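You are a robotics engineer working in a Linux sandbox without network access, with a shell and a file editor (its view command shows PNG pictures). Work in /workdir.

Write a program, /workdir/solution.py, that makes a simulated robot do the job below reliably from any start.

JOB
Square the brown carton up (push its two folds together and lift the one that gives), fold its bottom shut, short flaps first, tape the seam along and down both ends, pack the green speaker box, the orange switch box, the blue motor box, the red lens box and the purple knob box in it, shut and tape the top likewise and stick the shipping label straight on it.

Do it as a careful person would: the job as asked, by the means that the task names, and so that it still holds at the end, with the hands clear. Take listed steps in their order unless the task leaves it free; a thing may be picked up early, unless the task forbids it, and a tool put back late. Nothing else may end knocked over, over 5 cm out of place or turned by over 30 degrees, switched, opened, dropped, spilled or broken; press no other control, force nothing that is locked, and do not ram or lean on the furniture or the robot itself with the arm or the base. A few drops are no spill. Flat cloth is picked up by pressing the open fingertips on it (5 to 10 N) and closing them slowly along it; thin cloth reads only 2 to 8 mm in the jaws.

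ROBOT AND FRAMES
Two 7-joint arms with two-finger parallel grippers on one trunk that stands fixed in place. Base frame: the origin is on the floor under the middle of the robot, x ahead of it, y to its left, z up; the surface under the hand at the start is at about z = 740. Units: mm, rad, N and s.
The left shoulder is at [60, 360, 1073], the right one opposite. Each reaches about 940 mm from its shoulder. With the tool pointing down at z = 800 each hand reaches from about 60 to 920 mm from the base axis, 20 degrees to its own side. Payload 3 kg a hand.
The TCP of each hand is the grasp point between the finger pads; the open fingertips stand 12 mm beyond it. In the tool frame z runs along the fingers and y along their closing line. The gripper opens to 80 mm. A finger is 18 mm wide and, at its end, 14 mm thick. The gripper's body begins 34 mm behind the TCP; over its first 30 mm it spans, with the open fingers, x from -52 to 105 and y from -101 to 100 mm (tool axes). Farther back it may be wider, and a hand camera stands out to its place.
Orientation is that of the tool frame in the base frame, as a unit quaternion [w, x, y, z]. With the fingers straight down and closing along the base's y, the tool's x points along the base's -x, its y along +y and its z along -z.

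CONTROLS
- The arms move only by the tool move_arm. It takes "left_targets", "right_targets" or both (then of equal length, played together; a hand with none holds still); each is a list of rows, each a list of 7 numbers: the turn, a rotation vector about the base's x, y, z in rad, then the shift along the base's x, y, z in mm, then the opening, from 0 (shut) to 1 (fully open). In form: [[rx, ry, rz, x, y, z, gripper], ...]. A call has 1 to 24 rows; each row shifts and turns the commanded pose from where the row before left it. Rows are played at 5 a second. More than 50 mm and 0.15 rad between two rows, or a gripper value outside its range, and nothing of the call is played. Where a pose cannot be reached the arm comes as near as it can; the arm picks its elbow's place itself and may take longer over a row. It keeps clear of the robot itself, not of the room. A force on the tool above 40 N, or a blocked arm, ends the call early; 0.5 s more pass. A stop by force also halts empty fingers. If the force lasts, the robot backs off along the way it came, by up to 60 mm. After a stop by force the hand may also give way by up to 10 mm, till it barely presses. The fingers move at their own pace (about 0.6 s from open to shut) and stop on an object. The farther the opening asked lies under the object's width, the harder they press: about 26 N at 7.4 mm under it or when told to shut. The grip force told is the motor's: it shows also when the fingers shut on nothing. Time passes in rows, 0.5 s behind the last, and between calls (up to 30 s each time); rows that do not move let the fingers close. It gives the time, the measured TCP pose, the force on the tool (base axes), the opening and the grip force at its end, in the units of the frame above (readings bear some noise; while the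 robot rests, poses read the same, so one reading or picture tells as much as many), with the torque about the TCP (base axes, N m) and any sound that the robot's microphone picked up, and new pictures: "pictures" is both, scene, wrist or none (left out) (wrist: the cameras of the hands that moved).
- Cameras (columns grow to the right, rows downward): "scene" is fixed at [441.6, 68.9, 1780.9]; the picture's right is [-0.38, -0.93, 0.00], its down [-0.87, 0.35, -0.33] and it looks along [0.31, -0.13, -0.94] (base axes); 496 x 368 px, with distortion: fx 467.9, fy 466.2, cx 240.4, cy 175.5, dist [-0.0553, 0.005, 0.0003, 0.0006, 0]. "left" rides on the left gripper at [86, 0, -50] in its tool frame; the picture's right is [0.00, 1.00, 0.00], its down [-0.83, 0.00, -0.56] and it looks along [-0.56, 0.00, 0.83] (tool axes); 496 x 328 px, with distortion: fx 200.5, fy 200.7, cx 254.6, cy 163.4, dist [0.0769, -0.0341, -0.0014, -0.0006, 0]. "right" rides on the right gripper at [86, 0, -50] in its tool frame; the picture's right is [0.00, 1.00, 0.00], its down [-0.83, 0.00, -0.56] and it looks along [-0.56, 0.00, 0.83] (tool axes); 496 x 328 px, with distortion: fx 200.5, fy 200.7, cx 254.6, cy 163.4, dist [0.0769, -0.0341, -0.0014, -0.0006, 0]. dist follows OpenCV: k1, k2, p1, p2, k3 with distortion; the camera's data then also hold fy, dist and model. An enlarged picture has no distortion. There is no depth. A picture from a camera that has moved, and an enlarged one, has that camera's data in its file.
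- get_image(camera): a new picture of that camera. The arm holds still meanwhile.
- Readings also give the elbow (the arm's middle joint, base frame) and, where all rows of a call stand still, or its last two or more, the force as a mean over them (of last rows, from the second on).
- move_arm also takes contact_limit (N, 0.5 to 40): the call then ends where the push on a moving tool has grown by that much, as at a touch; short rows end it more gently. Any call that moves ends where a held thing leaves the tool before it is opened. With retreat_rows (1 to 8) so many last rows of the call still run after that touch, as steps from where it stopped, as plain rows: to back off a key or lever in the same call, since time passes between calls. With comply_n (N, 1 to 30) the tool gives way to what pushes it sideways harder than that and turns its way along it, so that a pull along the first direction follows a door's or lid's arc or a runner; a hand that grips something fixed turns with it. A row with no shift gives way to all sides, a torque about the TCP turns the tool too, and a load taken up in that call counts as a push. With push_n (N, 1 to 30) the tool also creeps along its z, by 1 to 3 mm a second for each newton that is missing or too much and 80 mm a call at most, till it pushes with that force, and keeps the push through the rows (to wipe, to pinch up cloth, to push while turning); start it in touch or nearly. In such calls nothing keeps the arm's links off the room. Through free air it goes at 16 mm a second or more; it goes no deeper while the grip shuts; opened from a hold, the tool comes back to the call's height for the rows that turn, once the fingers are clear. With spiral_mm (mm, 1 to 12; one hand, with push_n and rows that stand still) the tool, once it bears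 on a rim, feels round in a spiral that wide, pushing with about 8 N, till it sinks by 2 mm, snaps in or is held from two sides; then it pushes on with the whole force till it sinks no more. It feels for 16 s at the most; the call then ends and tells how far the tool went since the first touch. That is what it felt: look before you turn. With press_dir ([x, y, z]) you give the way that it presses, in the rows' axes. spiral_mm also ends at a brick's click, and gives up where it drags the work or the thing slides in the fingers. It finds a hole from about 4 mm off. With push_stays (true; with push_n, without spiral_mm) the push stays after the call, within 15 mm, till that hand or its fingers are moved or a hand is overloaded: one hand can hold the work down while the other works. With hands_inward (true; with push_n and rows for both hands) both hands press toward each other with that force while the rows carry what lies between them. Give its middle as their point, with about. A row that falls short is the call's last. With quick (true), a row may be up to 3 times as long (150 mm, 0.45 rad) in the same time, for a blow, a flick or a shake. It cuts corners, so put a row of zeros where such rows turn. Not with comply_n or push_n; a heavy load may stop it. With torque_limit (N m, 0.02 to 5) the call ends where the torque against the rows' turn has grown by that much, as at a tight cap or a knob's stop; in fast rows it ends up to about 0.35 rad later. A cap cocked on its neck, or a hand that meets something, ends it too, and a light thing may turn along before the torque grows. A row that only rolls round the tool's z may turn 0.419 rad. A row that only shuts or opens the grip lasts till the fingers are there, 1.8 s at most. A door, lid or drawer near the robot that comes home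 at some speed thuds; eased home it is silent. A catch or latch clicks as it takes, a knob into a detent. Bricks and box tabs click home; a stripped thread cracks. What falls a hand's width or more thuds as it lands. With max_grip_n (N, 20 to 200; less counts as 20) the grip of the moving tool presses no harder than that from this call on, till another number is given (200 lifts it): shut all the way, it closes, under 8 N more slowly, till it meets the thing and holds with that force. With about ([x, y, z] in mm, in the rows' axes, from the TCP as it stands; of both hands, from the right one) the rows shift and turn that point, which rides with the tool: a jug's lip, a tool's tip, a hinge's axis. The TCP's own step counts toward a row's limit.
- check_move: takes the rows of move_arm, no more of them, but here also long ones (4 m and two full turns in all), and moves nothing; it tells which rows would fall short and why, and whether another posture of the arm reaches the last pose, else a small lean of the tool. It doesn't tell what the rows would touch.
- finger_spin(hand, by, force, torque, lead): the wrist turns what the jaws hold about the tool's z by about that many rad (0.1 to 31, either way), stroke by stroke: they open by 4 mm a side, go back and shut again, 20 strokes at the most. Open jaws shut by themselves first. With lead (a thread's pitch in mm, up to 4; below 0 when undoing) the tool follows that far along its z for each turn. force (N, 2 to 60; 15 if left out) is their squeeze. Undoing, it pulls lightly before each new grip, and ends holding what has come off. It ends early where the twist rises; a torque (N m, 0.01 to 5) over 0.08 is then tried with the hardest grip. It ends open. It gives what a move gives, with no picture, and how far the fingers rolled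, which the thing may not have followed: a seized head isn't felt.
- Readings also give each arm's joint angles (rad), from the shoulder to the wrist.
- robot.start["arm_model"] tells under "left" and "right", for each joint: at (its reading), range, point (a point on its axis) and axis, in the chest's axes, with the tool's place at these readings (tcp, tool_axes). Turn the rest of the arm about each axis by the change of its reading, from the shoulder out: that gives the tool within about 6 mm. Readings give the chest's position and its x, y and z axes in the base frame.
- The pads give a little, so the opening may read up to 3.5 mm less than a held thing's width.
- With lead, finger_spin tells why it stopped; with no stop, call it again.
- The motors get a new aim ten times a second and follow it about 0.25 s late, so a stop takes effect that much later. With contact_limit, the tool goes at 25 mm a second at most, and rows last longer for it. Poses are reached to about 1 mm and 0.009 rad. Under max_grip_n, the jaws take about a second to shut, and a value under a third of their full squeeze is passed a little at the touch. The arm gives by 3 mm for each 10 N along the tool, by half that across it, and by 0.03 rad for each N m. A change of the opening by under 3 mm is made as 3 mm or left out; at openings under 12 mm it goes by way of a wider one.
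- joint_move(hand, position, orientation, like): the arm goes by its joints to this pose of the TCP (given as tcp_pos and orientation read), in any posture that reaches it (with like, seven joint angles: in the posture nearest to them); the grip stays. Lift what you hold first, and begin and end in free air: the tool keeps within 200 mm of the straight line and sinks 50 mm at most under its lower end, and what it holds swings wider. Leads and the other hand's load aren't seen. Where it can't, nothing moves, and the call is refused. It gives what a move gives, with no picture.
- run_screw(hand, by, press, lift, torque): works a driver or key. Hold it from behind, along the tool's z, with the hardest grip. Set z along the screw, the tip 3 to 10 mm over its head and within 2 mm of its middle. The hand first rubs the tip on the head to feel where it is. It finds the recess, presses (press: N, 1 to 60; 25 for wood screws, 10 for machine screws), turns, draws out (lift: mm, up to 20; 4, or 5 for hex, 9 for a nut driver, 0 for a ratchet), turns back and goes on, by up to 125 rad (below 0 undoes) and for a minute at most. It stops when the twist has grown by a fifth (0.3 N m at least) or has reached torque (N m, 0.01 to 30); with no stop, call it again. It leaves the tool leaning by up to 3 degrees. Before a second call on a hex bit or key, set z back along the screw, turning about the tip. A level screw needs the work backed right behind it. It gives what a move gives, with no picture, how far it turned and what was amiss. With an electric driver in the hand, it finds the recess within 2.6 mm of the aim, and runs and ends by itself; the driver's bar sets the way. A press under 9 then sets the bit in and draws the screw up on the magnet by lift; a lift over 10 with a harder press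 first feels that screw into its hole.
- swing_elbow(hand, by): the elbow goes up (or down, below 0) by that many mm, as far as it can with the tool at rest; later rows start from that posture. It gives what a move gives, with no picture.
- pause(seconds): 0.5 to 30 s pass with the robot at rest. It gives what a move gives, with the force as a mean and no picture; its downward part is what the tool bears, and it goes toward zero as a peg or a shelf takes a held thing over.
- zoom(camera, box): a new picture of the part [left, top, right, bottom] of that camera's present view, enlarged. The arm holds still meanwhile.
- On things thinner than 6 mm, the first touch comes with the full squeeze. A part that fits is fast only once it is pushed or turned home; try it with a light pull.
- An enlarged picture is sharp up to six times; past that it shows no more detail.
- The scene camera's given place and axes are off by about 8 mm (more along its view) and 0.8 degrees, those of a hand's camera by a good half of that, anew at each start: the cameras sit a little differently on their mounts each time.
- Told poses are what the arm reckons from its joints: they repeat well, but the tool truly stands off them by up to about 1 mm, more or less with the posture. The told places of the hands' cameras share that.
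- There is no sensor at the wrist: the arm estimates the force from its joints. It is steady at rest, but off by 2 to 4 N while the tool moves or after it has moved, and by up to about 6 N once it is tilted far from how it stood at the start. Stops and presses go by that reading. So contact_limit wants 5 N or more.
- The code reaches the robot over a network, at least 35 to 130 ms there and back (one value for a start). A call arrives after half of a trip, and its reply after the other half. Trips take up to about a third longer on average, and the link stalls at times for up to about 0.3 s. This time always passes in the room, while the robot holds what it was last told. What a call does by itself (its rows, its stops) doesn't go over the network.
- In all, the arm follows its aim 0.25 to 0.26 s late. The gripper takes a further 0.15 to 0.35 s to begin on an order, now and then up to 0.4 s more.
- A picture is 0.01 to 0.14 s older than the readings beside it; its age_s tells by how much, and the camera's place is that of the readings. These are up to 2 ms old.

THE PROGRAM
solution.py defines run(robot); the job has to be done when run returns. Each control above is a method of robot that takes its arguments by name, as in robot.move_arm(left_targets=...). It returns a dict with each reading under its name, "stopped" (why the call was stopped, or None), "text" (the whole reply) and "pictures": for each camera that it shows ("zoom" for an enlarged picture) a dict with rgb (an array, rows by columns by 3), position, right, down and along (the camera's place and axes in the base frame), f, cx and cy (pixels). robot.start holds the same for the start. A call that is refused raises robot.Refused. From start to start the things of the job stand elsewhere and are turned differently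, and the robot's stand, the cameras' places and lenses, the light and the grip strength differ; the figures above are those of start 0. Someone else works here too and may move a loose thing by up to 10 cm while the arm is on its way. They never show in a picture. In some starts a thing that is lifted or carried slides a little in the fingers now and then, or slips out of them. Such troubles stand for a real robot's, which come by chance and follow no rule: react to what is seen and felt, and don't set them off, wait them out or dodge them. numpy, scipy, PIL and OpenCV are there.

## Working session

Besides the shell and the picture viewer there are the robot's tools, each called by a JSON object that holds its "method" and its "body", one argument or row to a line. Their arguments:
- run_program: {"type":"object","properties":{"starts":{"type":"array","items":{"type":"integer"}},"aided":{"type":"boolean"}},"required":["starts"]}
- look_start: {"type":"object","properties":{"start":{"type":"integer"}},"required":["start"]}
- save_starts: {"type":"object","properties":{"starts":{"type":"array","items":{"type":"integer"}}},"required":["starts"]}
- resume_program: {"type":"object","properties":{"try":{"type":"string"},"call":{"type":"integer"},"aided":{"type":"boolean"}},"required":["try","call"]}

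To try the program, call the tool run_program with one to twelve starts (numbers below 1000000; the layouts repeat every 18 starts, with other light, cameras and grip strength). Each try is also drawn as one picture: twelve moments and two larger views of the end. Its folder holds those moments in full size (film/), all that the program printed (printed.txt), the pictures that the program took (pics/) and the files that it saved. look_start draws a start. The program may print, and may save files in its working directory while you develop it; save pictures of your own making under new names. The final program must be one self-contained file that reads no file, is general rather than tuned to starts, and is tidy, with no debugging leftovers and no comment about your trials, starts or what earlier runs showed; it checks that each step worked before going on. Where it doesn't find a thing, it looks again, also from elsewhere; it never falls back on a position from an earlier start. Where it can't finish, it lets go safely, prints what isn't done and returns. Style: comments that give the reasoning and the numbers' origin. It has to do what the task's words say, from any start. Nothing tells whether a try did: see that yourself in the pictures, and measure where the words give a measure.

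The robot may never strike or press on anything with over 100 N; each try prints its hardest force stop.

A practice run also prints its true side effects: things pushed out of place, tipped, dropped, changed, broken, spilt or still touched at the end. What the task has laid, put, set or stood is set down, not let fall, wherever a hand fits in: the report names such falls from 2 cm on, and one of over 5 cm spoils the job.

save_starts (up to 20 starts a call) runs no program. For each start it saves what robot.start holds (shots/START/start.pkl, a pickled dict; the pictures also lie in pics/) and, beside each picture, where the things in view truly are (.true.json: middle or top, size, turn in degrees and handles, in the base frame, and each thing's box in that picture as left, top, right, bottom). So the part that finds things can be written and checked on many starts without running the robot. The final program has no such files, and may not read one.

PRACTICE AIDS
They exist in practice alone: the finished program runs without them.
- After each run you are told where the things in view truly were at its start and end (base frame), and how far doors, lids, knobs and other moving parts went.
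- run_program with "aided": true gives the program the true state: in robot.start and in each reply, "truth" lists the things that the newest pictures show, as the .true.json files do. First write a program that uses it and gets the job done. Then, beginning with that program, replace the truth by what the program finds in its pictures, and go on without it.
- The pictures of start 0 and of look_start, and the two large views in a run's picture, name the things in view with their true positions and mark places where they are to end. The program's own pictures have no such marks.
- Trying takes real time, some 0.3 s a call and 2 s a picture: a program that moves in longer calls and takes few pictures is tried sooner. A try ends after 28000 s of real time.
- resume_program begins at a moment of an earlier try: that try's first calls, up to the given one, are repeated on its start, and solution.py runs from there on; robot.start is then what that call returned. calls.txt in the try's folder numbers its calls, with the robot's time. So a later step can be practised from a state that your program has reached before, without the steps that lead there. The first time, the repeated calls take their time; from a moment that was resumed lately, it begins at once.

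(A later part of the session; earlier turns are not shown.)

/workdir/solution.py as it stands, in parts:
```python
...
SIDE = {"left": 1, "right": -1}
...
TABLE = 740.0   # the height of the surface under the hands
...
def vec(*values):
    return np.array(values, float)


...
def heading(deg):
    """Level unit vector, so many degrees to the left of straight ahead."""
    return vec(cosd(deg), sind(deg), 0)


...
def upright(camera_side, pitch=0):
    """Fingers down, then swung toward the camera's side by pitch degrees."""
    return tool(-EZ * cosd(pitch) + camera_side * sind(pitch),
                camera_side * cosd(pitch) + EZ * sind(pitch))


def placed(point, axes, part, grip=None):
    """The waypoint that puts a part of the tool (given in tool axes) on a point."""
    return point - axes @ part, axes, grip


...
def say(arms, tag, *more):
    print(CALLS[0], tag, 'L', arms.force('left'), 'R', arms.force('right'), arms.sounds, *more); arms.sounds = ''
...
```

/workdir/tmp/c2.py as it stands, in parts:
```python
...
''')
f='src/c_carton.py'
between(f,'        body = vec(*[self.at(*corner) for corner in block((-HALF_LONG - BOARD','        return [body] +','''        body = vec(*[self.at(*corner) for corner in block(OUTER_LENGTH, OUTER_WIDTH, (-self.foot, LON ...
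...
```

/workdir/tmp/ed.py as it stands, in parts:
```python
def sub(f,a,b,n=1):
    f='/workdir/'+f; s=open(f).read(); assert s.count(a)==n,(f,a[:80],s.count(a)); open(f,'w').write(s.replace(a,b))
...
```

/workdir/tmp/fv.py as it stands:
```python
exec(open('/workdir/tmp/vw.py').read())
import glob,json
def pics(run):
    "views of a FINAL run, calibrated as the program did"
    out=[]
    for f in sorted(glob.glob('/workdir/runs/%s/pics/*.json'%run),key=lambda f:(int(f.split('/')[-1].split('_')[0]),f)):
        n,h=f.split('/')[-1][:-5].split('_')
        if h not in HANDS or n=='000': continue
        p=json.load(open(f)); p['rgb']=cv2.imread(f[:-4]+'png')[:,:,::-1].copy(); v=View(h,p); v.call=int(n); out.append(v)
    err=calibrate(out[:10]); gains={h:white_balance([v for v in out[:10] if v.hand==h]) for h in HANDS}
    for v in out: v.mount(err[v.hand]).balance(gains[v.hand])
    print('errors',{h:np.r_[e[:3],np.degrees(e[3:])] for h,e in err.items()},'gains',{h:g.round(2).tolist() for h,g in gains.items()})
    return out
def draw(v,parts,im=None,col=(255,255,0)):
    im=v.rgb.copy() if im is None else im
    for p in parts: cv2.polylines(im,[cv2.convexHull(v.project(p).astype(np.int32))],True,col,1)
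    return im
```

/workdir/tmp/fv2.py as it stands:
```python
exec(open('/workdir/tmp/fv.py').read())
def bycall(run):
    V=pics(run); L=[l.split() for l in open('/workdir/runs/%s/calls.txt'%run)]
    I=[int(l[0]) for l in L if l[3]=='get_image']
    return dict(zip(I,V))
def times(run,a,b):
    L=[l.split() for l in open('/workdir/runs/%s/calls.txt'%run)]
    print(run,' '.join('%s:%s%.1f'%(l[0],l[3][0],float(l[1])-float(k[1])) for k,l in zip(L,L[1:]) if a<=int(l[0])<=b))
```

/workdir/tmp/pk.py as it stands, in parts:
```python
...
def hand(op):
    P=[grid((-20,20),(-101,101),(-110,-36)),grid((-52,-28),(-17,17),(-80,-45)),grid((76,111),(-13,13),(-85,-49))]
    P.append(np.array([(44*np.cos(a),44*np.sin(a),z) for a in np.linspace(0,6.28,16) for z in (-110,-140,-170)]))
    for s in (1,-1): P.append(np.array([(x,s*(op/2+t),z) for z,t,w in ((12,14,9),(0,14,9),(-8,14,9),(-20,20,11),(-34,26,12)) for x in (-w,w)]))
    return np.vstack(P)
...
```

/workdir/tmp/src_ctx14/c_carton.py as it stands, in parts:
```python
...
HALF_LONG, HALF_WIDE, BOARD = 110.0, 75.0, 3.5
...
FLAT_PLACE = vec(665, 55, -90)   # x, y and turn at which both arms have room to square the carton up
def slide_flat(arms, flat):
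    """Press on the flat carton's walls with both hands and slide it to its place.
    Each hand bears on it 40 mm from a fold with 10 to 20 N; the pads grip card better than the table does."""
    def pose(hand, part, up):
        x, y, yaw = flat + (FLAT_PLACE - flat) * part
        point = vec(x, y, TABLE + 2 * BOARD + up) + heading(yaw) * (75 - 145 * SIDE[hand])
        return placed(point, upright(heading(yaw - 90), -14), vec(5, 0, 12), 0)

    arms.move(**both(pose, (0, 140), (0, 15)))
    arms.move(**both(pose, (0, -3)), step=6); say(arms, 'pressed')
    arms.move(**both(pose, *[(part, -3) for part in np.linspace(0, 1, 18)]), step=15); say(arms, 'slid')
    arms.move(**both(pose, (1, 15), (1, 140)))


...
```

{"method": "resume_program", "body": {
  "try": "091_start9017",
  "call": 106
}}

```text
start 9017: the program ran to its end; ended at 481 s after 181 calls; force stops 0; side effects: none; picture: runs/092_start9017/film.png
truly, at the start (base frame, mm): brown carton middle [693.0, -176.0, 742.0], turned -98.0 degrees; green speaker box middle [555.0, 66.0, 757.0], turned 34.0 degrees; brown carton inside top [649.0, -170.0, 818.0], turned -98.0 degrees; orange switch box middle [586.0, 236.0, 757.0], turned 157.0 degrees; blue motor box middle [646.0, 73.0, 757.0], turned -95.0 degrees; red lens box middle [684.0, 242.0, 757.0], turned 67.0 degrees; purple knob box middle [809.0, 165.0, 757.0], turned -140.0 degrees; shipping label middle [930.0, -463.0, 815.0], turned -115.0 degrees; brown carton back bottom flap middle [585.0, -312.0, 751.0], turned to 0.0 degrees (shut 90.0, open 0.0); brown carton front bottom flap middle [605.0, -164.0, 742.0], turned to 0.0 degrees (shut 90.0, open 0.0); brown carton left bottom flap middle [614.0, -130.0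, 748.0], turned to 0.0 degrees (shut 90.0, open 0.0); brown carton back wall middle [673.0, -324.0, 751.0], turned to 178.0 degrees (shut 90.0, open 0.0); brown carton left wall middle [698.0, -141.0, 748.0], turned to 2.0 degrees (shut 90.0, open 0.0); brown carton back top flap middle [761.0, -336.0, 751.0], turned to 0.0 degrees (shut 90.0, open 0.0); brown carton front top flap middle [781.0, -188.0, 742.0], turned to 0.0 degrees (shut 90.0, open 0.0); brown carton left top flap middle [782.0, -153.0, 748.0], turned to 0.0 degrees (shut 90.0, open 0.0)
truly, at the end (base frame, mm): brown carton middle [693.0, -158.0, 742.0], turned -97.0 degrees; brown carton inside top [649.0, -153.0, 818.0], turned -97.0 degrees; orange switch box middle [815.0, 279.0, 757.0], turned -155.0 degrees; blue motor box middle [715.0, 278.0, 757.0], turned -155.0 degrees; red lens box middle [715.0, 379.0, 757.0], turned 25.0 degrees; purple knob box middle [626.0, 369.0, 757.0], turned -154.0 degrees; shipping label middle [930.0, -463.0, 815.0], turned -115.0 degrees; brown carton back wall middle [676.0, -307.0, 751.0], turned to 178.0 degrees (shut 90.0, open 0.0); brown carton back bottom flap middle [588.0, -297.0, 751.0], turned to 0.0 degrees (shut 90.0, open 0.0); brown carton back top flap middle [764.0, -317.0, 751.0], turned to 0.0 degrees (shut 90.0, open 0.0); brown carton front bottom flap middle [605.0, -148.0, 742.0], turned to 0.3 degrees (shut 90.0, open 0.0); brown carton left wall middle [697.0, -123.0, 748.0], turned to 2.0 degrees (shut 90.0, open 0.0); brown carton front top flap middle [781.0, -168.0, 742.0], turned to 0.2 degrees (shut 90.0, open 0.0); brown carton left bottom flap middle [613.0, -114.0, 748.0], turned to -0.0 degrees (shut 90.0, open 0.0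); brown carton left top flap middle [781.0, -133.0, 748.0], turned to 0.0 degrees (shut 90.0, open 0.0); leaflet middle [965.0, -155.0, 873.0], turned -91.0 degrees
truly, parts that move: brown carton back bottom flap turns from 90 (shut) to 0 (open) degrees: 0 at the start, 0 to 0 on the way, 0 at the end; brown carton front bottom flap turns from 90 (shut) to 0 (open) degrees: 0 at the start, 0 to 0.3 on the way, 0.3 at the end; brown carton left bottom flap turns from 90 (shut) to 0 (open) degrees: 0 at the start, 0 to 0 on the way, -0 at the end; brown carton back wall turns from 90 (shut) to 0 (open) degrees: 178 at the start, 178 to 178 on the way, 178 at the end; brown carton left wall turns from 90 (shut) to 0 (open) degrees: 2 at the start, 2 to 2 on the way, 2 at the end; brown carton back top flap turns from 90 (shut) to 0 (open) degrees: 0 at the start, 0 to 0 on the way, 0 at the end; brown carton front top flap turns from 90 (shut) to 0 (open) degrees: 0 at the start, 0 to 0.2 on the way, 0.2 at the end; brown carton left top flap turns from 90 (shut) to 0 (open) degrees: 0 at the start, 0 to 0 on the way, 0 at the end
(-3, -3) 15 OK pressed [-3.8  5.6 13.6] [-7.5  0.7 18.4] end [ 1.3 -7.8  9.5] [  0.  -12.9  19.3] R off [ 3.3 -4.5  9.7] err [  6.8 -24.   -0.7]
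  back OK pressed [-4.9  2.7 12.9] [-5.5 -1.9 12.3] end [ 0.   9.4 10.1] [-0.9  6.8 11.6] R off [1.2 4.3 6.8] err [-0.8 16.9  1.3]
(-3, 0) 15 OK pressed [-3.2  3.8 11.9] [-6.4 -1.1 12.3] end [-0.6 -7.7 11.4] [-2.  -7.5 12.4] R off [ 2.7 -2.9  6.8] err [  7.8 -24.1  -0.3]
  back OK pressed [-4.   4.9 15.3] [-5.2 -1.9 12.7] end [ 2.6 11.1 12.7] [ 0.2  7.8 10.5] R off [1.4 4.2 6.6] err [ 0.2 17.8  1. ]
(-3, -3) 15 OK pressed [-3.9  4.5 13.6] [-9.8 -1.  17.7] end [ 0.6 -6.4 10. ] [ -1.9 -11.8  18.4] R off [ 3.7 -5.8  9.6] err [ 2.6 -5.5 -0.6]
  back OK pressed [-4.4  5.2 16.2] [-4.2 -2.8 13. ] end [ 0.4 10.6 11.7] [-2.4  5.6 13.5] R off [2.3 4.6 6.9] err [-0.4 19.6  1.5]
(-2, 0) 15 OK pressed [-2.9  3.3  8.8] [-6.3 -1.7 11.9] end [ 1.  -5.4  8.6] [-0.1 -9.6 13.7] R off [ 2.7 -4.2  6.9] err [  6.6 -24.1  -0.5]
  back OK pressed [-3.   2.  11.7] [-6.1 -2.3 12.9] end [-0.2 10.3 13.6] [-0.2  7.3 11.6] R off [1.2 3.9 6.7] err [-0.7 15.4  1.1]
(-3, -1) 8 OK pressed [-3.4  3.8 12. ] [-8.5  0.4 14.9] end [-0.2 -6.4 10.9] [  0.6 -10.5  13.2] R off [ 4.7 -3.9  7.8] err [ 0.4 -6.5  0.8]
  back OK pressed [-3.6  4.3 12.8] [-6.3 -3.4 13.5] end [-0.4  9.5 13.1] [-4.3  5.7 12.7] R off [1.8 3.8 6.6] err [-0.3 17.6  1.1]
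```

```bash
cd /workdir && cp tmp/final_090.py solution.py && python3 - <<'EOF'
exec(open('/workdir/tmp/ed.py').read())
sub('src/c_carton.py','''    Each hand bears on it 40 mm from a fold with 10 to 20 N; the pads grip card better than the table does."""
    def pose(hand, part, up):
        x, y, yaw = flat + (FLAT_PLACE - flat) * part
        point = vec(x, y, TABLE + 2 * BOARD + up) + heading(yaw) * (75 - 145 * SIDE[hand])
        return placed(point, upright(heading(yaw - 90), -14), vec(5, 0, 12), 0)
''','''    Each hand bears on it 40 mm from a fold with some 12 N; the pads grip card better than the table does.
    The walls gape by 2 degrees, so the card lies 3 mm higher under the right hand."""
    def pose(hand, part, up):
        x, y, yaw = flat + (FLAT_PLACE - flat) * part
        point = vec(x, y, TABLE + 2 * BOARD + 3 * (hand == "right") + up) + heading(yaw) * (75 - 145 * SIDE[hand])
        return placed(point, upright(heading(yaw - 90), -14), vec(5, 0, 12), 0)
''')
sub('src/c_carton.py','''np.linspace(0, 1, 18)]), step=15); say(arms, 'slid')''','''np.linspace(0, 1, 18)]), step=8); say(arms, 'slid')''')
EOF
sed -n 1,86p src/c_carton.py; sed -n 175,334p src/d_tape.py; cat src/f_label.py
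```

```text
# ---------------------------------------------------------------- the carton: its shape, and finding it

# The carton's measures. Its hinges lie on the inner faces; heights count from the walls' middle.
HALF_LONG, HALF_WIDE, BOARD = 110.0, 75.0, 3.5
OUTER_LENGTH, OUTER_WIDTH = vec(-1, 1) * (HALF_LONG + BOARD), vec(-1, 1) * (HALF_WIDE + BOARD)
SHORT_HINGE, LONG_HINGE, FLAP = 46.0, 50.5, 76.0
SHUT_END, OPEN_END = LONG_HINGE + BOARD, LONG_HINGE + FLAP   # how far an end reaches, flaps shut and flaps straight
# The seam points 115 degrees to the left during the work: with the seam square to the robot,
# the right wrist would pass through its straight posture as it tapes.
SEAM = 115.0
STANDING, SHUT = (0, 0, 0, 0), (90, 90, 90, 90)   # flap angles: left, right, far, near


class Carton:
    """The standing carton's own frame: along the seam to the left, across it to the far side, and up."""

    def __init__(self, centre, seam, foot, flaps=SHUT):
        self.centre, self.seam, self.foot, self.flaps = level(centre), seam, foot, flaps
        self.along, self.far = heading(seam), heading(seam - 90)

    def at(self, along, far, up):
        """foot is how far the lower end stands out from the walls' middle."""
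        return self.centre + self.along * along + self.far * far + EZ * (TABLE + self.foot + up)

    def short_flap(self, hand):
        """Hinge and outward direction of the upper short flap on that hand's side."""
        return self.at(HALF_LONG * SIDE[hand], 0, SHORT_HINGE), self.along * SIDE[hand]

    def long_flap(self, hand):
        """The same for the long flap that the hand works: the far one is the left hand's."""
        return self.at(0, HALF_WIDE * SIDE[hand], LONG_HINGE), self.far * SIDE[hand]

    def parts(self):
        """The corners of the body and of each upper flap."""
        body = vec(*[self.at(*corner) for corner in block(OUTER_LENGTH, OUTER_WIDTH, (-self.foot, LONG_HINGE))])
        hinges = [self.short_flap(hand) + (HALF_WIDE,) for hand in HANDS]
        hinges += [self.long_flap(hand) + (HALF_LONG,) for hand in HANDS]
        return [body] + [vec(*[on_flap(hinge, out, angle, radius, off) + np.cross(EZ, out) * side
                               for radius, off, side in block((0, FLAP), (0, BOARD), (3 - half, half - 3))])
                         for (hinge, out, half), angle in zip(hinges, self.flaps)]


def on_flap(hinge, out, angle, radius, off):
    """A point that far from the hinge and off the inner face of a flap. Angle 0 stands, 90 is shut."""
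    return hinge + (EZ * cosd(angle) - out * sind(angle)) * radius + (out * cosd(angle) + EZ * sind(angle)) * off


def find_card(views, shape, guess):
    """Fit a shape of the carton (x, y, turn, ...) to the brown in the views, also if it was moved."""
    def on_table(point):
        return 450 < point[0] < 1000 and abs(point[1]) < 450

    guesses, masks, middle = [guess], [], np.vstack(shape(guess)).mean(axis=0)
    for view in views:
        large = [blob for blob in blobs(coloured(view, "brown"), 1500) if on_table(middle_of(view, blob, middle[2]))]
        masks.append(filled(view, large))
        if large:
            shift = middle_of(view, max(large, key=cv2.contourArea), middle[2]) - middle
            guesses += [np.r_[guess[:3] + vec(*shift[:2], twist), guess[3:]] for twist in (0, 25, -25)]
    found, share = best_fit(views, masks, shape, guesses, 0.7)
    return (found, share) if share and on_table(found) else (guess, 0.0)


def flat_shape(numbers):
    """The flat carton about the middle of the long wall that lies on the table; its x points to the right.
    Its folds lie a long and a short wall apart, at x = -110 and 260, and its upper layer gapes by 2 degrees."""
    return posed([block((-107, 107), (-OPEN_END, OPEN_END), (TABLE, TABLE + 4)),
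                  block((-107, 257), (5 - OPEN_END, OPEN_END - 5), (TABLE + 4, TABLE + 7)),
                  block((43, 257), (-OPEN_END, OPEN_END), (TABLE + 9, TABLE + 12.5))], *numbers)


def lying_shape(far_end):
    """The carton on a long wall, an open end toward the robot; the last number is its lean to the left."""
    def shape(numbers):
        tube = block((-OPEN_END + 2, far_end), OUTER_LENGTH, OUTER_WIDTH)
        tube = tube @ vec(EX, EY, EY * sind(numbers[3]) + EZ * cosd(numbers[3]))
        return posed([tube + EZ * (TABLE - tube[:, 2].min())], *numbers[:3])
    return shape


def standing_shape(foot):
    """The standing carton: x, y, the seam's bearing and the angles of the four upper flaps."""
    return lambda numbers: Carton(numbers, numbers[2], foot, np.clip(numbers[3:], -110, 95)).parts()

# ---------------------------------------------------------------- a tape gun that has fallen

# The ways in which the gun can rest: the height of its handle's middle, its dip and its roll.
# On its plate or plate up, and either way with its butt on the label's feeder; on roll and butt, on roll and roller,
# on butt and roller.
GUN_RESTS = ((GUN_LEVEL, 0, 0), (GUN_LEVEL, 0, 180), (TABLE + 100, 22, 15), (TABLE + 100, 22, 165),
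             (TABLE + 32, -20, 90), (TABLE + 168, 48, 90), (TABLE + 27, -8, -90))


def find_fallen_gun(views):
    """The middle of the gun's handle and its yaw, dip and roll, from its red handle and its roll."""
    reds = [filled(view, blobs(coloured(view, "red"), 60)) for view in views]
    masks = [filled(view, blobs(red | coloured(view, "brown"), 60)) for view, red in zip(views, reds)]

    def shape(numbers):
        return [part @ gun_frame(*numbers[3:]).T + numbers[:3] for part in (HANDLE, ROLL)]

    def cover(numbers):
        # How much of the handle is red and of the roll brown. The plate may hide the roll: it counts less.
        handle, roll = shape(numbers)
        return np.mean([0.7 * share_of(red, view, handle) + 0.3 * share_of(mask, view, roll)
                        for view, red, mask in zip(views, reds, masks)])

    # The outline of a roll looks much the same whichever way it lies, so every rest has its own fits.
    fits = []
    for z, dip, roll in GUN_RESTS:
        guesses = []
        for view, red in zip(views, reds):
            for blob in blobs(red):
                (x, y), sides, yaw = cv2.minAreaRect(view.on_level(blob[:, 0], z)[:, :2].astype(np.float32))
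                if 450 < x < 1050 and -900 < y < 50 and 60 < max(sides) < 200:
                    guesses += [vec(x, y, z, yaw + 90 * (sides[1] > sides[0]) + back, dip, roll) for back in (0, 180)]
        fits += [fit(views, masks, shape, guess) for guess in sorted(guesses, key=cover)[-3:]]
    return best_of([(numbers, share * cover(numbers)) for numbers, share in fits
                    if TABLE - 8 < np.vstack(shape(numbers))[:, 2].min() < TABLE + 100])


def lies_near(fallen, place, mm, deg):
    """Whether the gun lies on its plate within so many mm and degrees of a place (x, y, yaw)."""
    frame, off = gun_frame(*fallen[3:]), np.linalg.norm(level(fallen) - level(place))
    return frame[2, 2] > cosd(20) and off < mm and frame[:, 0] @ heading(place[2]) > cosd(deg)


def over_gun(arms, point, camera):
    """Bring the open right hand, fingers down, over a point, with the camera toward a bearing from 90 to 380."""
    arms.home("right")
    first, last = arms.aim["right"][0], vec(min(point[0], 800), point[1], 970)
    arms.one("right", *[(first + (last - first) * part, upright(heading(180 + (camera - 180) * part)), 1.0)
                        for part in (0.5, 1)])


def close_on_gun(arms, point, axes, grip, least, most):
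    """Go in along the fingers and shut them on a part that is between least and most mm thick."""
    arms.one("right", (point - axes[:, 2] * 70, axes, grip), (point - axes[:, 2] * 40, axes))
    arms.one("right", (point, axes), step=5, contact_limit=12)
    arms.set_grip("right", 0); say(arms, 'fallen gun gripped', arms.width('right'))
    if not least < arms.width("right") < most:
        raise Trouble("the fingers missed the fallen tape gun")


def retake_gun(arms, fallen):
    """Take the gun that stands with its handle up, just as it is held for taping."""
    point, axes = carrying(fallen[:3] + gun_frame(*fallen[3:]) @ GUN_GRASP, *fallen[3:])
    turn_elbow_in(arms)
    arms.one("right", (level(point - axes[:, 2] * 80, 1070), axes, 0.6))
    close_on_gun(arms, point, axes, 0.6, 17, 28)
    arms.shift("right", EZ * 25, step=10)


def topple_gun(arms, fallen, place):
    """Take the gun that stands on edge by the top of its roll, carry it to a free place,
    lean it far over toward its plate and let it sink onto that."""
    yaw, dip, _ = fallen[3:]
    frame = gun_frame(*fallen[3:])
    centre, axle = fallen[:3] + frame @ GUN_ROLL, frame[:, 2]
    edge = unit(np.cross(axle, EZ))
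    camera = 170 + (bearing_of(edge) - 170) % 180
    # The gun that stands on its roll leaves room for the hand and its camera only between handle and roller.
    slant = dip - np.clip(dip, -14 if cosd(camera - yaw) < 0 else 10, 15) if frame[2, 1] < 0 else 0
    slanting = turn(heading(yaw + 90), slant)
    axes = slanting @ tool(np.cross(axle, edge), heading(camera))
    grasp = centre - axes[:, 2] * 35 - axle * 2
    over_gun(arms, grasp - axes[:, 2] * 120, camera)
    close_on_gun(arms, grasp, axes, 1.0, 42, 62)
    twist = np.clip(wrap(35 - yaw), 180 - camera, 370 - camera)

    def pose(part, lean, up):
        # Leaning by 48 degrees, the hand's body is still 20 mm over the table and the roll's middle 57 mm.
        new = turn(EZ, twist * part) @ turn(edge, lean - np.degrees(np.arcsin(axle[2]))) @ slanting.T
        return level(centre + (place - centre) * part, TABLE + 57 + up) + new @ (grasp - centre), new @ axes

    arms.shift("right", EZ * 25, step=10)
    carry_gun(arms, *[pose(part, 0, 35) for part in (0, 0.25, 0.5, 0.75, 1)], pose(1, 48, 25))
    arms.one("right", pose(1, 48, 1), step=5, contact_limit=10, may_stop=True)
    arms.set_grip("right", 1.0)
    arms.shift("right", arms.aim["right"][1][:, 2] * -70, step=8)


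def slide_gun(arms, fallen, way, label):
    """Pinch the top of the lying gun's handle and slide it along a way of (grasp point, yaw),
    as far as the wrist turns. So high a pinch keeps the hand's body above the label."""
    frame = gun_frame(*fallen[3:])
    yaw = (fallen[3] + 60) % 360 - 60
    butt_side = 180 * (yaw < 195)

    def clear_of_label(along):
        return min(np.linalg.norm(level(fallen[:3] + frame[:, 0] * along - label)), 110)

    along = max((40, 15, -10, -35), key=clear_of_label)
    point = fallen[:3] + frame @ vec(along, 0, 17 * np.sign(frame[2, 2]))
    over_gun(arms, point, yaw + butt_side)
    close_on_gun(arms, point, upright(heading(yaw + butt_side)), 0.6, 14, 38)
    # The gun first comes back from the feeder and the carton, and then turns.
    way = [(point, aim) for point, aim in way if aim < yaw + 25 and aim + butt_side > 95] or way[-1:]
    way.insert(0, (way[0][0], yaw))
    arms.one("right", *[(level(point, GUN_LEVEL + 17) + heading(aim) * (along - GUN_GRASP[0]),
                         upright(heading(aim + butt_side))) for point, aim in way], step=12, swing=0.06)
    arms.set_grip("right", 0.6)


def turn_gun(arms, fallen, place):
    """Lift the gun that lies plate up by its butt, so that it swings down between the fingers,
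    and lay it down on its plate with its head at a place."""
    yaw, last_yaw, length = fallen[3], 20, GUN_ROLLER[0] + ROLLER_RADIUS - GUN_BUTT[0]
    butt = level(fallen[:3] + heading(yaw) * GUN_BUTT[0], GUN_LEVEL - 4)
    head = butt + heading(yaw) * length

    def pose(part, angle, lean=0, up=0):
        # The hand goes on an arc about the head; the angle is the gun's from plumb.
        ahead = heading(yaw + (last_yaw - yaw) * part)
        height = TABLE + 29 * sind(angle) + length * cosd(angle) + up
        point = level(head + (place - head) * part, height) - ahead * length * sind(angle)
        return point, turn(np.cross(ahead, EZ), lean) @ upright(heading(yaw + (last_yaw + 180 - yaw) * part))

    over_gun(arms, butt, yaw)
    close_on_gun(arms, butt, upright(heading(yaw)), 0.6, 14, 30)
    carry_gun(arms, *[pose(0, angle) for angle in range(80, 29, -10)],
              *[pose(part, 20, 0, 45) for part in (0, 0.25, 0.5, 0.75, 1)]); say(arms, 'hangs', hang(arms))
    # Leaning the hand tips the gun past plumb, against the friction of the pads.
    carry_gun(arms, pose(1, 20, 50, 45)); say(arms, 'leans', hang(arms))
    carry_gun(arms, *[pose(1, angle, np.interp(angle, (45, 80), (50, 0))) for angle in range(20, 91, 5)]); say(arms, 'laid', hang(arms))
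    arms.set_grip("right", 0.6)


def bare_spots(views, carton):
    """How many spots of the seam's right half and of the right end show tape in none of the views.
    Tape is a deeper orange than the card on both sides of it, unless the lamps glare on it:
    it raises (red - blue) / (red + blue) by 0.2 to 0.3, while bare card varies by 0.06."""
    def contrast(view, along, up):
        red, _, blue = np.moveaxis(cv2.blur(view.rgb.astype(np.float32), (3, 3)), 2, 0)
        depth = (red - blue) / (red + blue + 1)
        tape, card = (np.median(sample(depth, view.project(vec(*[carton.at(along, far, up) for far in fars]))))
                      for fars in ((-12, -8, 8, 12), (-55, -45, 45, 55)))
        return tape - card

    on_top = [max(contrast(view, along, SHUT_END) for view in views) for along in range(-100, 11, 10)]
    on_end = [max(contrast(view, -HALF_LONG - BOARD, SHUT_END - down) for view in views if view.hand == "right")
              for down in (10, 30, 50)]
    note_contrast(vec(*on_top, *on_end))
    return sum(found < 0.1 for found in on_top + on_end)


# ---------------------------------------------------------------- the label

# The label's measures, and the height at which the feeder offers it.
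LABEL_LENGTH, LABEL_WIDTH, LABEL_THICKNESS, LABEL_LEVEL = 114.0, 76.0, 0.2, TABLE + 75
# Its near third overhangs the feeder; the jaws take 17 mm of that.
LABEL_PANEL, LABEL_PINCH = LABEL_LENGTH / 3, 17.0
# It goes lengthwise on the near long flap, as the board shows, and is pressed at these places along it.
LABEL_FAR, LABEL_PRESSES = -36.5, (48, 24, 0, -24, -48)


def label_shape(numbers, z=LABEL_LEVEL):
    return posed([block((-LABEL_LENGTH / 2, LABEL_LENGTH / 2), (-LABEL_WIDTH / 2, LABEL_WIDTH / 2), (z,))], *numbers)


def find_label(view, z=LABEL_LEVEL):
    """The pale oblong of the label's size at that height: x, y and the bearing of its length."""
    paleness, best = cv2.GaussianBlur(view.rgb.min(axis=2), (3, 3), 0.7), (None, 0.0)
    for threshold in range(70, 230, 15):
        for blob in blobs((paleness > threshold) & view.known, 250):
            hull = cv2.convexHull(blob)
            (x, y), sides, yaw = cv2.minAreaRect(view.on_level(hull[:, 0], z)[:, :2].astype(np.float32))
            if abs(max(sides) - LABEL_LENGTH) < 10 and abs(min(sides) - LABEL_WIDTH) < 8 and x < 1100 and -700 < y < 150:
                guess = vec(x, y, wrap(yaw + 90 * (sides[1] > sides[0]), 180))
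                found, share = fit([view], [filled(view, [hull])], lambda numbers: label_shape(numbers, z), guess, (1,))
                # Of the thresholds that fit, the one that gives the truest size.
                share -= (abs(max(sides) - LABEL_LENGTH) + abs(min(sides) - LABEL_WIDTH)) / 100
                best = best_of([best, (found, share)])
    return best


def label_axes(ahead, pitch):
    """Fingers ahead and pitch degrees down, one above the other."""
    return tool(ahead * cosd(pitch) - EZ * sind(pitch), np.cross(ahead, EZ))


def take_label(arms, label):
    """Pinch the label's end, which overhangs the feeder. The hand's body keeps the fingers from lying
    flatter than 36 degrees, so the lower pad first bends that end up until it lies flat on the pad.
    It goes on the end's own arc: pushed along, the label would buckle and wedge between the jaws."""
    ahead = heading(label[2])
    axes = label_axes(ahead, 36)
    bend = level(label, LABEL_LEVEL) - ahead * (LABEL_LENGTH / 2 - LABEL_PANEL)

    def pose(angle, grip, back=0, up=0):
        end = bend + (EZ * sind(angle) - ahead * cosd(angle)) * LABEL_PANEL
        return placed(end - ahead * back + EZ * up, axes, vec(0, 40 * grip, 12 - LABEL_PINCH), grip)

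    arms.home("right")
    arms.posture("right", *pose(0, 0.5, 70, 120)[:2], (-0.65, 1.05, 0.85, 1.6, -2.25, 0.55, 0.1))
    arms.one("right", pose(-5, 0.5, 35))
    arms.one("right", *[pose(angle, 0.5) for angle in (-5, 0, 9, 18, 27, 34)], step=5); say(arms, 'label bent', lab(arms, 'right'))
    arms.one("right", *[pose(34, grip) for grip in (0.4, 0.3, 0.2, 0.1, 0) for _ in range(3)]); say(arms, 'label pinched', arms.width('right'), lab(arms, 'right'))
    arms.one("right", pose(34, 0, 3, 10), pose(34, 0, 10, 40), pose(34, 0, 30, 90), step=8)
    arms.one("right", pose(34, 0, 60, 180)); say(arms, 'label lifted', arms.width('right'), lab(arms, 'right'))


def press_label(arms, carton, alongs, lean=10, grip=0.4):
    """Press the edge of the left fingertips on the label with about 8 N, at one place after another."""
    def pose(along, up):
        return placed(carton.at(along, LABEL_FAR, SHUT_END + up), upright(carton.along, -lean), vec(9, 0, 12), grip)

    if arms.aim["left"][0][2] > pose(0, 60)[0][2]:
        arms.one("left", pose(70, 120), pose(alongs[0], 15))
    for along in alongs:
        arms.one("left", pose(along, 10), pose(along, -6), step=5); say(arms, 'label pressed', lab(arms), arms.width('left'))
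        if along != alongs[-1]:
            arms.one("left", pose(along, 10))


def stick_label(arms, carton):
    """Set the label's free end on the carton and lay the rest down behind it, then press it on and let go."""
    def holder(up):
        # The free end sticks at its first touch, so the fingertips sink on an arc about it, as far off as the label hangs.
        pitch = np.interp(up, (16, 72), (50, 36))
        reach = np.sqrt(np.interp(up, (16, 72), (91, 96)) ** 2 - min(up, 72) ** 2)
        point = carton.at(LABEL_LENGTH / 2 - reach, LABEL_FAR, SHUT_END + 2 + up)
        return placed(point, label_axes(carton.along, pitch), vec(0, 0, 12), 0)

    halfway = vec(700, -280, 1020), label_axes(heading(20), 75)
    arms.one("right", halfway, step=30, swing=0.1)
    arms.posture("right", *halfway, (-0.65, 0.4, 0.85, 1.95, -0.35, 0.75, -1.6))
    arms.one("right", holder(170), holder(85), step=30, swing=0.1); say(arms, 'label over', lab(arms, 'left'))
    arms.one("right", *map(holder, range(72, 15, -8)), step=5); say(arms, 'label down', lab(arms, 'left'))
    # The left hand leans far out of the right one's way. Further along, its camera would meet the carton.
    press_label(arms, carton, (38, 18), 45, 0)
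    arms.set_grip("right", arms.width("right") / 80 + 0.1); say(arms, 'label let go', lab(arms))
    point = arms.aim["right"][0]
    arms.one("right", (point - carton.along * 12 + EZ * 4, None), (point - carton.along * 35 + EZ * 4, None), step=4); say(arms, 'label left', lab(arms))
    arms.shift("right", EZ * 80 - carton.along * 110)
    arms.shift("left", EZ * 20)
    press_label(arms, carton, LABEL_PRESSES)
```

```bash
cd /workdir && python3 - <<'EOF'
exec(open('/workdir/tmp/fv2.py').read())
times('091_start9014',392,407); times('091_start9007',393,408); times('091_start9024',401,416)
times('091_start9014',444,556); times('091_start9024',453,565)
EOF
grep -h -A2 "dragging" runs/087_*/log.txt runs/085_*/log.txt | grep -v "^--" | cut -c1-170 | head -60
```

```text
091_start9014 392:g0.1 393:m4.9 394:m0.8 395:m1.6 396:m8.4 397:m1.1 398:m1.2 399:m0.8 400:m3.4 401:j1.4 402:m0.8 403:m3.4 404:j1.3 405:m2.5 406:g0.0 407:g0.1
091_start9007 393:g0.1 394:m5.7 395:m1.6 396:m1.5 397:m8.7 398:m1.9 399:m1.2 400:m0.8 401:m3.5 402:j1.4 403:m0.7 404:m3.5 405:j1.2 406:m2.3 407:g0.1 408:g0.1
091_start9024 401:g0.1 402:m5.2 403:m0.9 404:m1.6 405:m8.3 406:m1.2 407:m1.2 408:m0.8 409:m3.5 410:j1.4 411:m0.7 412:m3.3 413:j1.2 414:m2.4 415:g0.0 416:g0.1
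091_start9014 444:g0.0 445:j4.4 446:m1.4 447:g0.1 448:m0.8 449:m1.4 450:m2.1 451:m2.6 452:g0.1 453:m1.5 454:m4.5 455:m1.4 456:m1.3 457:m1.4 458:g0.1 459:m1.9 460:m3.2 461:m1.6 462:m1.4 463:m1.6 464:m1.5 465:m1.4 466:m0.8 467:g0.1 468:m0.8 469:m1.2 470:j2.9 471:g0.1 472:j4.0 473:m1.8 474:g0.1 475:m0.8 476:m1.7 477:m2.0 478:m3.2 479:g0.1 480:m1.6 481:m4.5 482:m1.4 483:m1.4 484:m1.4 485:g0.1 486:m1.9 487:m3.2 488:m1.4 489:m1.6 490:m1.6 491:m1.7 492:m1.4 493:m0.9 494:g0.0 495:m0.8 496:m1.2 497:j3.1 498:g0.1 499:j4.0 500:m1.6 501:g0.1 502:m0.8 503:m1.4 504:m1.6 505:m2.8 506:g0.1 507:m1.7 508:m4.9 509:m1.4 510:m1.5 511:m1.0 512:g0.1 513:m0.8 514:m1.0 515:j2.8 516:g0.1 517:j4.1 518:m1.6 519:g0.1 520:m0.8 521:m1.4 522:m1.6 523:m3.0 524:g0.1 525:m1.7 526:m3.2 527:m1.4 528:m1.4 529:m1.3 530:g0.1 531:m0.8 532:m1.2 533:j3.0 534:g0.1 535:j4.0 536:m1.5 537:g0.1 538:m0.8 539:m1.5 540:m2.0 541:m3.4 542:g0.1 543:m1.7 544:m3.2 545:m1.4 546:m1.4 547:m1.3 548:g0.1 549:m0.8 550:m5.0 551:j1.5 552:m4.3 553:j0.8 554:m2.6 555:g0.1 556:g0.1
091_start9024 453:g0.0 454:j4.2 455:m2.1 456:g0.0 457:m0.7 458:m1.5 459:m1.3 460:m3.1 461:g0.1 462:m1.7 463:m4.4 464:m1.3 465:m1.4 466:m1.4 467:g0.1 468:m1.9 469:m3.1 470:m1.5 471:m1.6 472:m1.7 473:m1.5 474:m1.4 475:m0.7 476:g0.1 477:m0.8 478:m1.1 479:j2.9 480:g0.0 481:j4.2 482:m1.5 483:g0.0 484:m0.7 485:m1.4 486:m1.6 487:m2.7 488:g0.1 489:m1.5 490:m4.3 491:m1.5 492:m1.4 493:m1.3 494:g0.0 495:m1.6 496:m3.1 497:m1.5 498:m1.6 499:m1.7 500:m1.5 501:m1.4 502:m0.7 503:g0.0 504:m0.8 505:m1.4 506:j2.8 507:g0.0 508:j4.1 509:m1.3 510:g0.0 511:m0.8 512:m1.4 513:m2.0 514:m2.8 515:g0.0 516:m1.6 517:m4.9 518:m1.5 519:m1.6 520:m0.7 521:g0.1 522:m0.7 523:m1.2 524:j2.9 525:g0.0 526:j4.1 527:m2.1 528:g0.0 529:m1.5 530:m1.4 531:m1.6 532:m3.3 533:g0.0 534:m1.5 535:m3.2 536:m1.3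 537:m1.3 538:m1.3 539:g0.0 540:m0.8 541:m1.3 542:j2.9 543:g0.1 544:j4.2 545:m1.5 546:g0.1 547:m0.7 548:m1.4 549:m1.6 550:m3.3 551:g0.0 552:m1.7 553:m3.2 554:m1.3 555:m1.3 556:m1.2 557:g0.0 558:m0.8 559:m4.9 560:j1.5 561:m4.4 562:j0.7 563:m2.4 564:g0.0 565:g0.1
57 dragging L [-2.8  0.2  8.8] R [-1.9 -0.4 -1. ] 
58 dragged L [ 1.3 -1.3  0.2] R [ 0.  -0.4 -0.7] 
63 search L [ 0.7  0.7 -0.4] R [ 0.1  0.3 -1.2]  blue box (array([890. , 174. ,  71.7,  75. ,  50. ,  34. ]), 1.0)
67 dragging L [-3.   0.9  8.4] R [-0.1 -1.1 -2.5] 
68 dragged L [ 2.2 -0.9 -1.1] R [ 0.6 -0.4 -2. ] 
73 search L [ 2.4  0.3 -0.1] R [-1.  -1.4 -1.3]  blue box (array([873.7, 178. ,  72.8,  75. ,  50. ,  34. ]), 1.0)
77 dragging L [-1.9  0.4  8.9] R [ 1.5  0.  -1.4] 
   ! 78 stopped in row 16 (left hand): the force on the tool changed by as much as was asked; the commanded pose now l []
      left [827.1 205.2 787.2] F [ 0.3 -0.2 -0.6] T [0.1 0.  0.1] q -0.07 1.05 0.2 1.44 -1.13 0.01 -2.25
98 dragging L [-3.  -0.4  8.8] R [ 1.1 -0.9 -1.9] 
99 dragged L [0.5 0.5 0.6] R [ 1.3 -1.1 -1.3] 
104 search L [ 1.5  0.  -0.5] R [ 0.2  0.  -2.8]  blue box (array([847.8, 216. ,  71.4,  75. ,  50. ,  34. ]), 1.0)
108 dragging L [-2.4  0.9  9.2] R [-0.1 -0.4 -1.3] 
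109 dragged L [ 5.4 -7.2 10.7] R [-0.4 -0.3 -1.8] 
114 search L [ 0.7 -1.2 -2.2] R [ 0.5  0.  -2. ]  blue box (array([823.6, 238.7,  72.6,  75. ,  50. ,  34. ]), 1.0)
118 dragging L [-2.2 -0.2 11. ] R [-1.  -0.2 -1.8] 
119 dragged L [ 5.9 -4.8  8.6] R [-1.1  0.4 -1.6] 
124 search L [ 1.2 -0.5 -1.6] R [ 0.8  1.4 -0.8]  blue box (array([810.5, 250.1,  72.9,  75. ,  50. ,  34. ]), 1.0)
42 dragging L [-2.  -0.2 10. ] R [-0.6  0.1 -0.2] 
43 dragged L [ 9.3 -4.1 12.4] R [-1.  -0.2 -0.2] 
48 search L [-0.5 -0.9 -0.5] R [ 0.2  0.1 -0.1]  blue box (array([797.1, 321.3, -52.4,  75. ,  50. ,  34. ]), 1.0)
52 dragging L [ 0.5  0.9 10.9] R [ 0.8 -1.1  0.3] 
   ! 53 stopped in row 9 (left hand): the force on the tool changed by as much as was asked; the commanded pose now li []
      left [786.2 313.5 789.6] F [ 0.5 -0.2  0.9] T [-0.1 -0.   0.1] q -0.42 0.94 0.48 1.66 -1.13 0.31 -2.35
62 dragging L [-3.4 -0.3 10.3] R [ 1.2 -1.1 -0.3] 
   ! 63 stopped in row 3 (left hand): the force on the tool changed by as much as was asked; the commanded pose now li []
      left [789.  309.9 789.4] F [-0.9  0.5  1.2] T [-0.  -0.1 -0.1] q -0.52 1.01 0.64 1.62 -1.16 0.45 -2.44
69 dragging L [-3.1  1.6  9.7] R [-0.9  1.1  0.9] 
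70 dragged L [ 3.9 -2.9  7.3] R [0.  1.  0.8] 
75 search L [-0.4  0.7 -1.1] R [-0.3  0.5  0.3]  purple box (array([789.1, 255.9,  83.8,  75. ,  50. ,  34. ]), 0.9642857142857143)
42 dragging L [-5.8  1.9  9.3] R [ 1.8 -0.7 -0.8] 
43 dragged L [ 1.4  4.4 10.3] R [ 1.9 -1.6 -0.8] 
48 search L [-2.   1.8  0. ] R [ 1.2 -1.1 -1.3]  purple box (array([853. , 349.4, -33.2,  75. ,  50. ,  34. ]), 1.0)
52 dragging L [-4.3  0.9 10.5] R [ 1.5 -0.3  0.4] 
53 dragged L [1.1 0.  9.6] R [ 0.9 -0.5 -1.1] 
58 search L [-1.1  0.7  1.4] R [ 0.8 -1.  -1.2]  purple box (array([836.9, 332.6, -34.1,  75. ,  50. ,  34. ]), 1.0)
62 dragging L [-6.8  1.2 10.5] R [ 1.2 -0.8 -0.7] 
63 dragged L [1.6 1.9 8.2] R [ 1.1 -0.8 -1.1] 
68 search L [-2.   1.3  0.7] R [ 1.4 -0.1 -0.6]  purple box (array([829. , 318.3, -34.3,  75. ,  50. ,  34. ]), 1.0)
69 dragging L [-1.6  1.9 11. ] R [-0.9 -0.1 -0.1] 
70 dragged L [ 5.3 -3.6  9.1] R [ 0.5  0.  -0.7] 
75 search L [1.6 0.7 0. ] R [-0.3 -0.3  0.2]  purple box (array([790.3, 161.2,  78.7,  75. ,  50. ,  34. ]), 1.0)
79 dragging L [-2.7  1.  10.9] R [-1.  -0.5  0.6] 
80 dragged L [ 6.9 -4.4  8.6] R [-0.6  0.4  1.2] 
85 search L [ 1.6 -0.1  0.3] R [-0.6  0.2  0.6]  purple box (array([771.1, 180.5,  79.9,  75. ,  50. ,  34. ]), 1.0)
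27 dragging L [-4.5  2.5 12.2] R [-0.2 -0.2 -0.4] 
28 dragged L [ 6.3  1.9 11.3] R [ 0.1 -0.3 -0.2] 
33 search L [-0.5  1.2  0.5] R [0.  0.6 0.4]  blue box (array([761.9, 364.7, -52.7,  75. ,  50. ,  34. ]), 1.0)
57 dragging L [-3.1  0.7  8.1] R [-1.6 -0.5 -0.3] 
58 dragged L [ 2.3 -0.1  8.5] R [-0.2  2.  -1.2] 
63 search L [-1.2  0.1 -2. ] R [ 0.7 -1.5  0. ]  purple box (array([717.9, 207.7, -60.1,  75. ,  50. ,  34. ]), 1.0)
69 dragging L [-4.6  3.1 13. ] R [ 0.5  1.8 -0.9] 
70 dragged L [ 8.4 -1.5  9.9] R [ 0.3  1.3 -0.8] 
75 search L [0.7 0.6 0. ] R [ 0.3  0.  -1. ]  red box (array([692.5, 164.3,  93. ,  75. ,  50. ,  34. ]), 1.0)
42 dragging L [-3.5  2.6 10.8] R [ 1.1  0.9 -0.9] 
43 dragged L [ 4.4  0.2 11.4] R [ 1.3  0.2 -0.9] 
48 search L [-1.   0.7 -1. ] R [ 1.4  1.3 -0.9]  purple box (array([747.6, 275.5, -45.2,  75. ,  50. ,  34. ]), 1.0)
42 dragging L [-1.4 -1.5  8.6] R [ 0.7 -0.8 -1. ] 
44 dragged L [ 0.7 -2.9 -0.1] R [ 0.8 -0.6 -1.4] 
49 search L [ 1.5 -1.5  0.4] R [ 0.2 -0.9 -1.6]  purple box (array([820.2, 305.4, -70.2,  75. ,  50. ,  34. ]), 1.0)
```

```bash
cd /workdir && timeout 500 python3 tmp/p5.py 12 2>&1 | grep -v "^==" | cut -c1-150; python3 dev/final.py; diff tmp/final_090.py solution.py; cp solution.py tmp/final_093.py
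```

```text
tip_over:246 clear 213 (37,37) | l mar 0.12(q5) sig 0.223 err 0 ey 273 low 814 [ 0.35  0.46  0.17  2.53 -2.74  1.46  1.44] | r mar 0.09(q5) sig 0.221 
tip_over:247 clear 141 (37,37) | l mar 0.13(q5) sig 0.223 err 0 ey 271 low 814 [ 0.38  0.49  0.21  2.47 -2.68  1.45  1.4 ] | r mar 0.11(q5) sig 0.221 
press_label:67 clear 22 (37,23) | l mar 0.83(q6) sig 0.113 err 0 ey 271 low 910 [ 0.33  0.54  0.31  2.    1.77  0.26 -2.28]
undefined: []
unused: ['_', 'run']
2035 lines; longest 125 ; over 130: 0
words: ['start', 'runs', 'tries', 'run']
619c619,620
<     Each hand bears on it 40 mm from a fold with 10 to 20 N; the pads grip card better than the table does."""
---
>     Each hand bears on it 40 mm from a fold with some 12 N; the pads grip card better than the table does.
>     The walls gape by 2 degrees, so the card lies 3 mm higher under the right hand."""
622c623
<         point = vec(x, y, TABLE + 2 * BOARD + up) + heading(yaw) * (75 - 145 * SIDE[hand])
---
>         point = vec(x, y, TABLE + 2 * BOARD + 3 * (hand == "right") + up) + heading(yaw) * (75 - 145 * SIDE[hand])
627c628
<     arms.move(**both(pose, *[(part, -3) for part in np.linspace(0, 1, 18)]), step=15)
---
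>     arms.move(**both(pose, *[(part, -3) for part in np.linspace(0, 1, 18)]), step=8)
```

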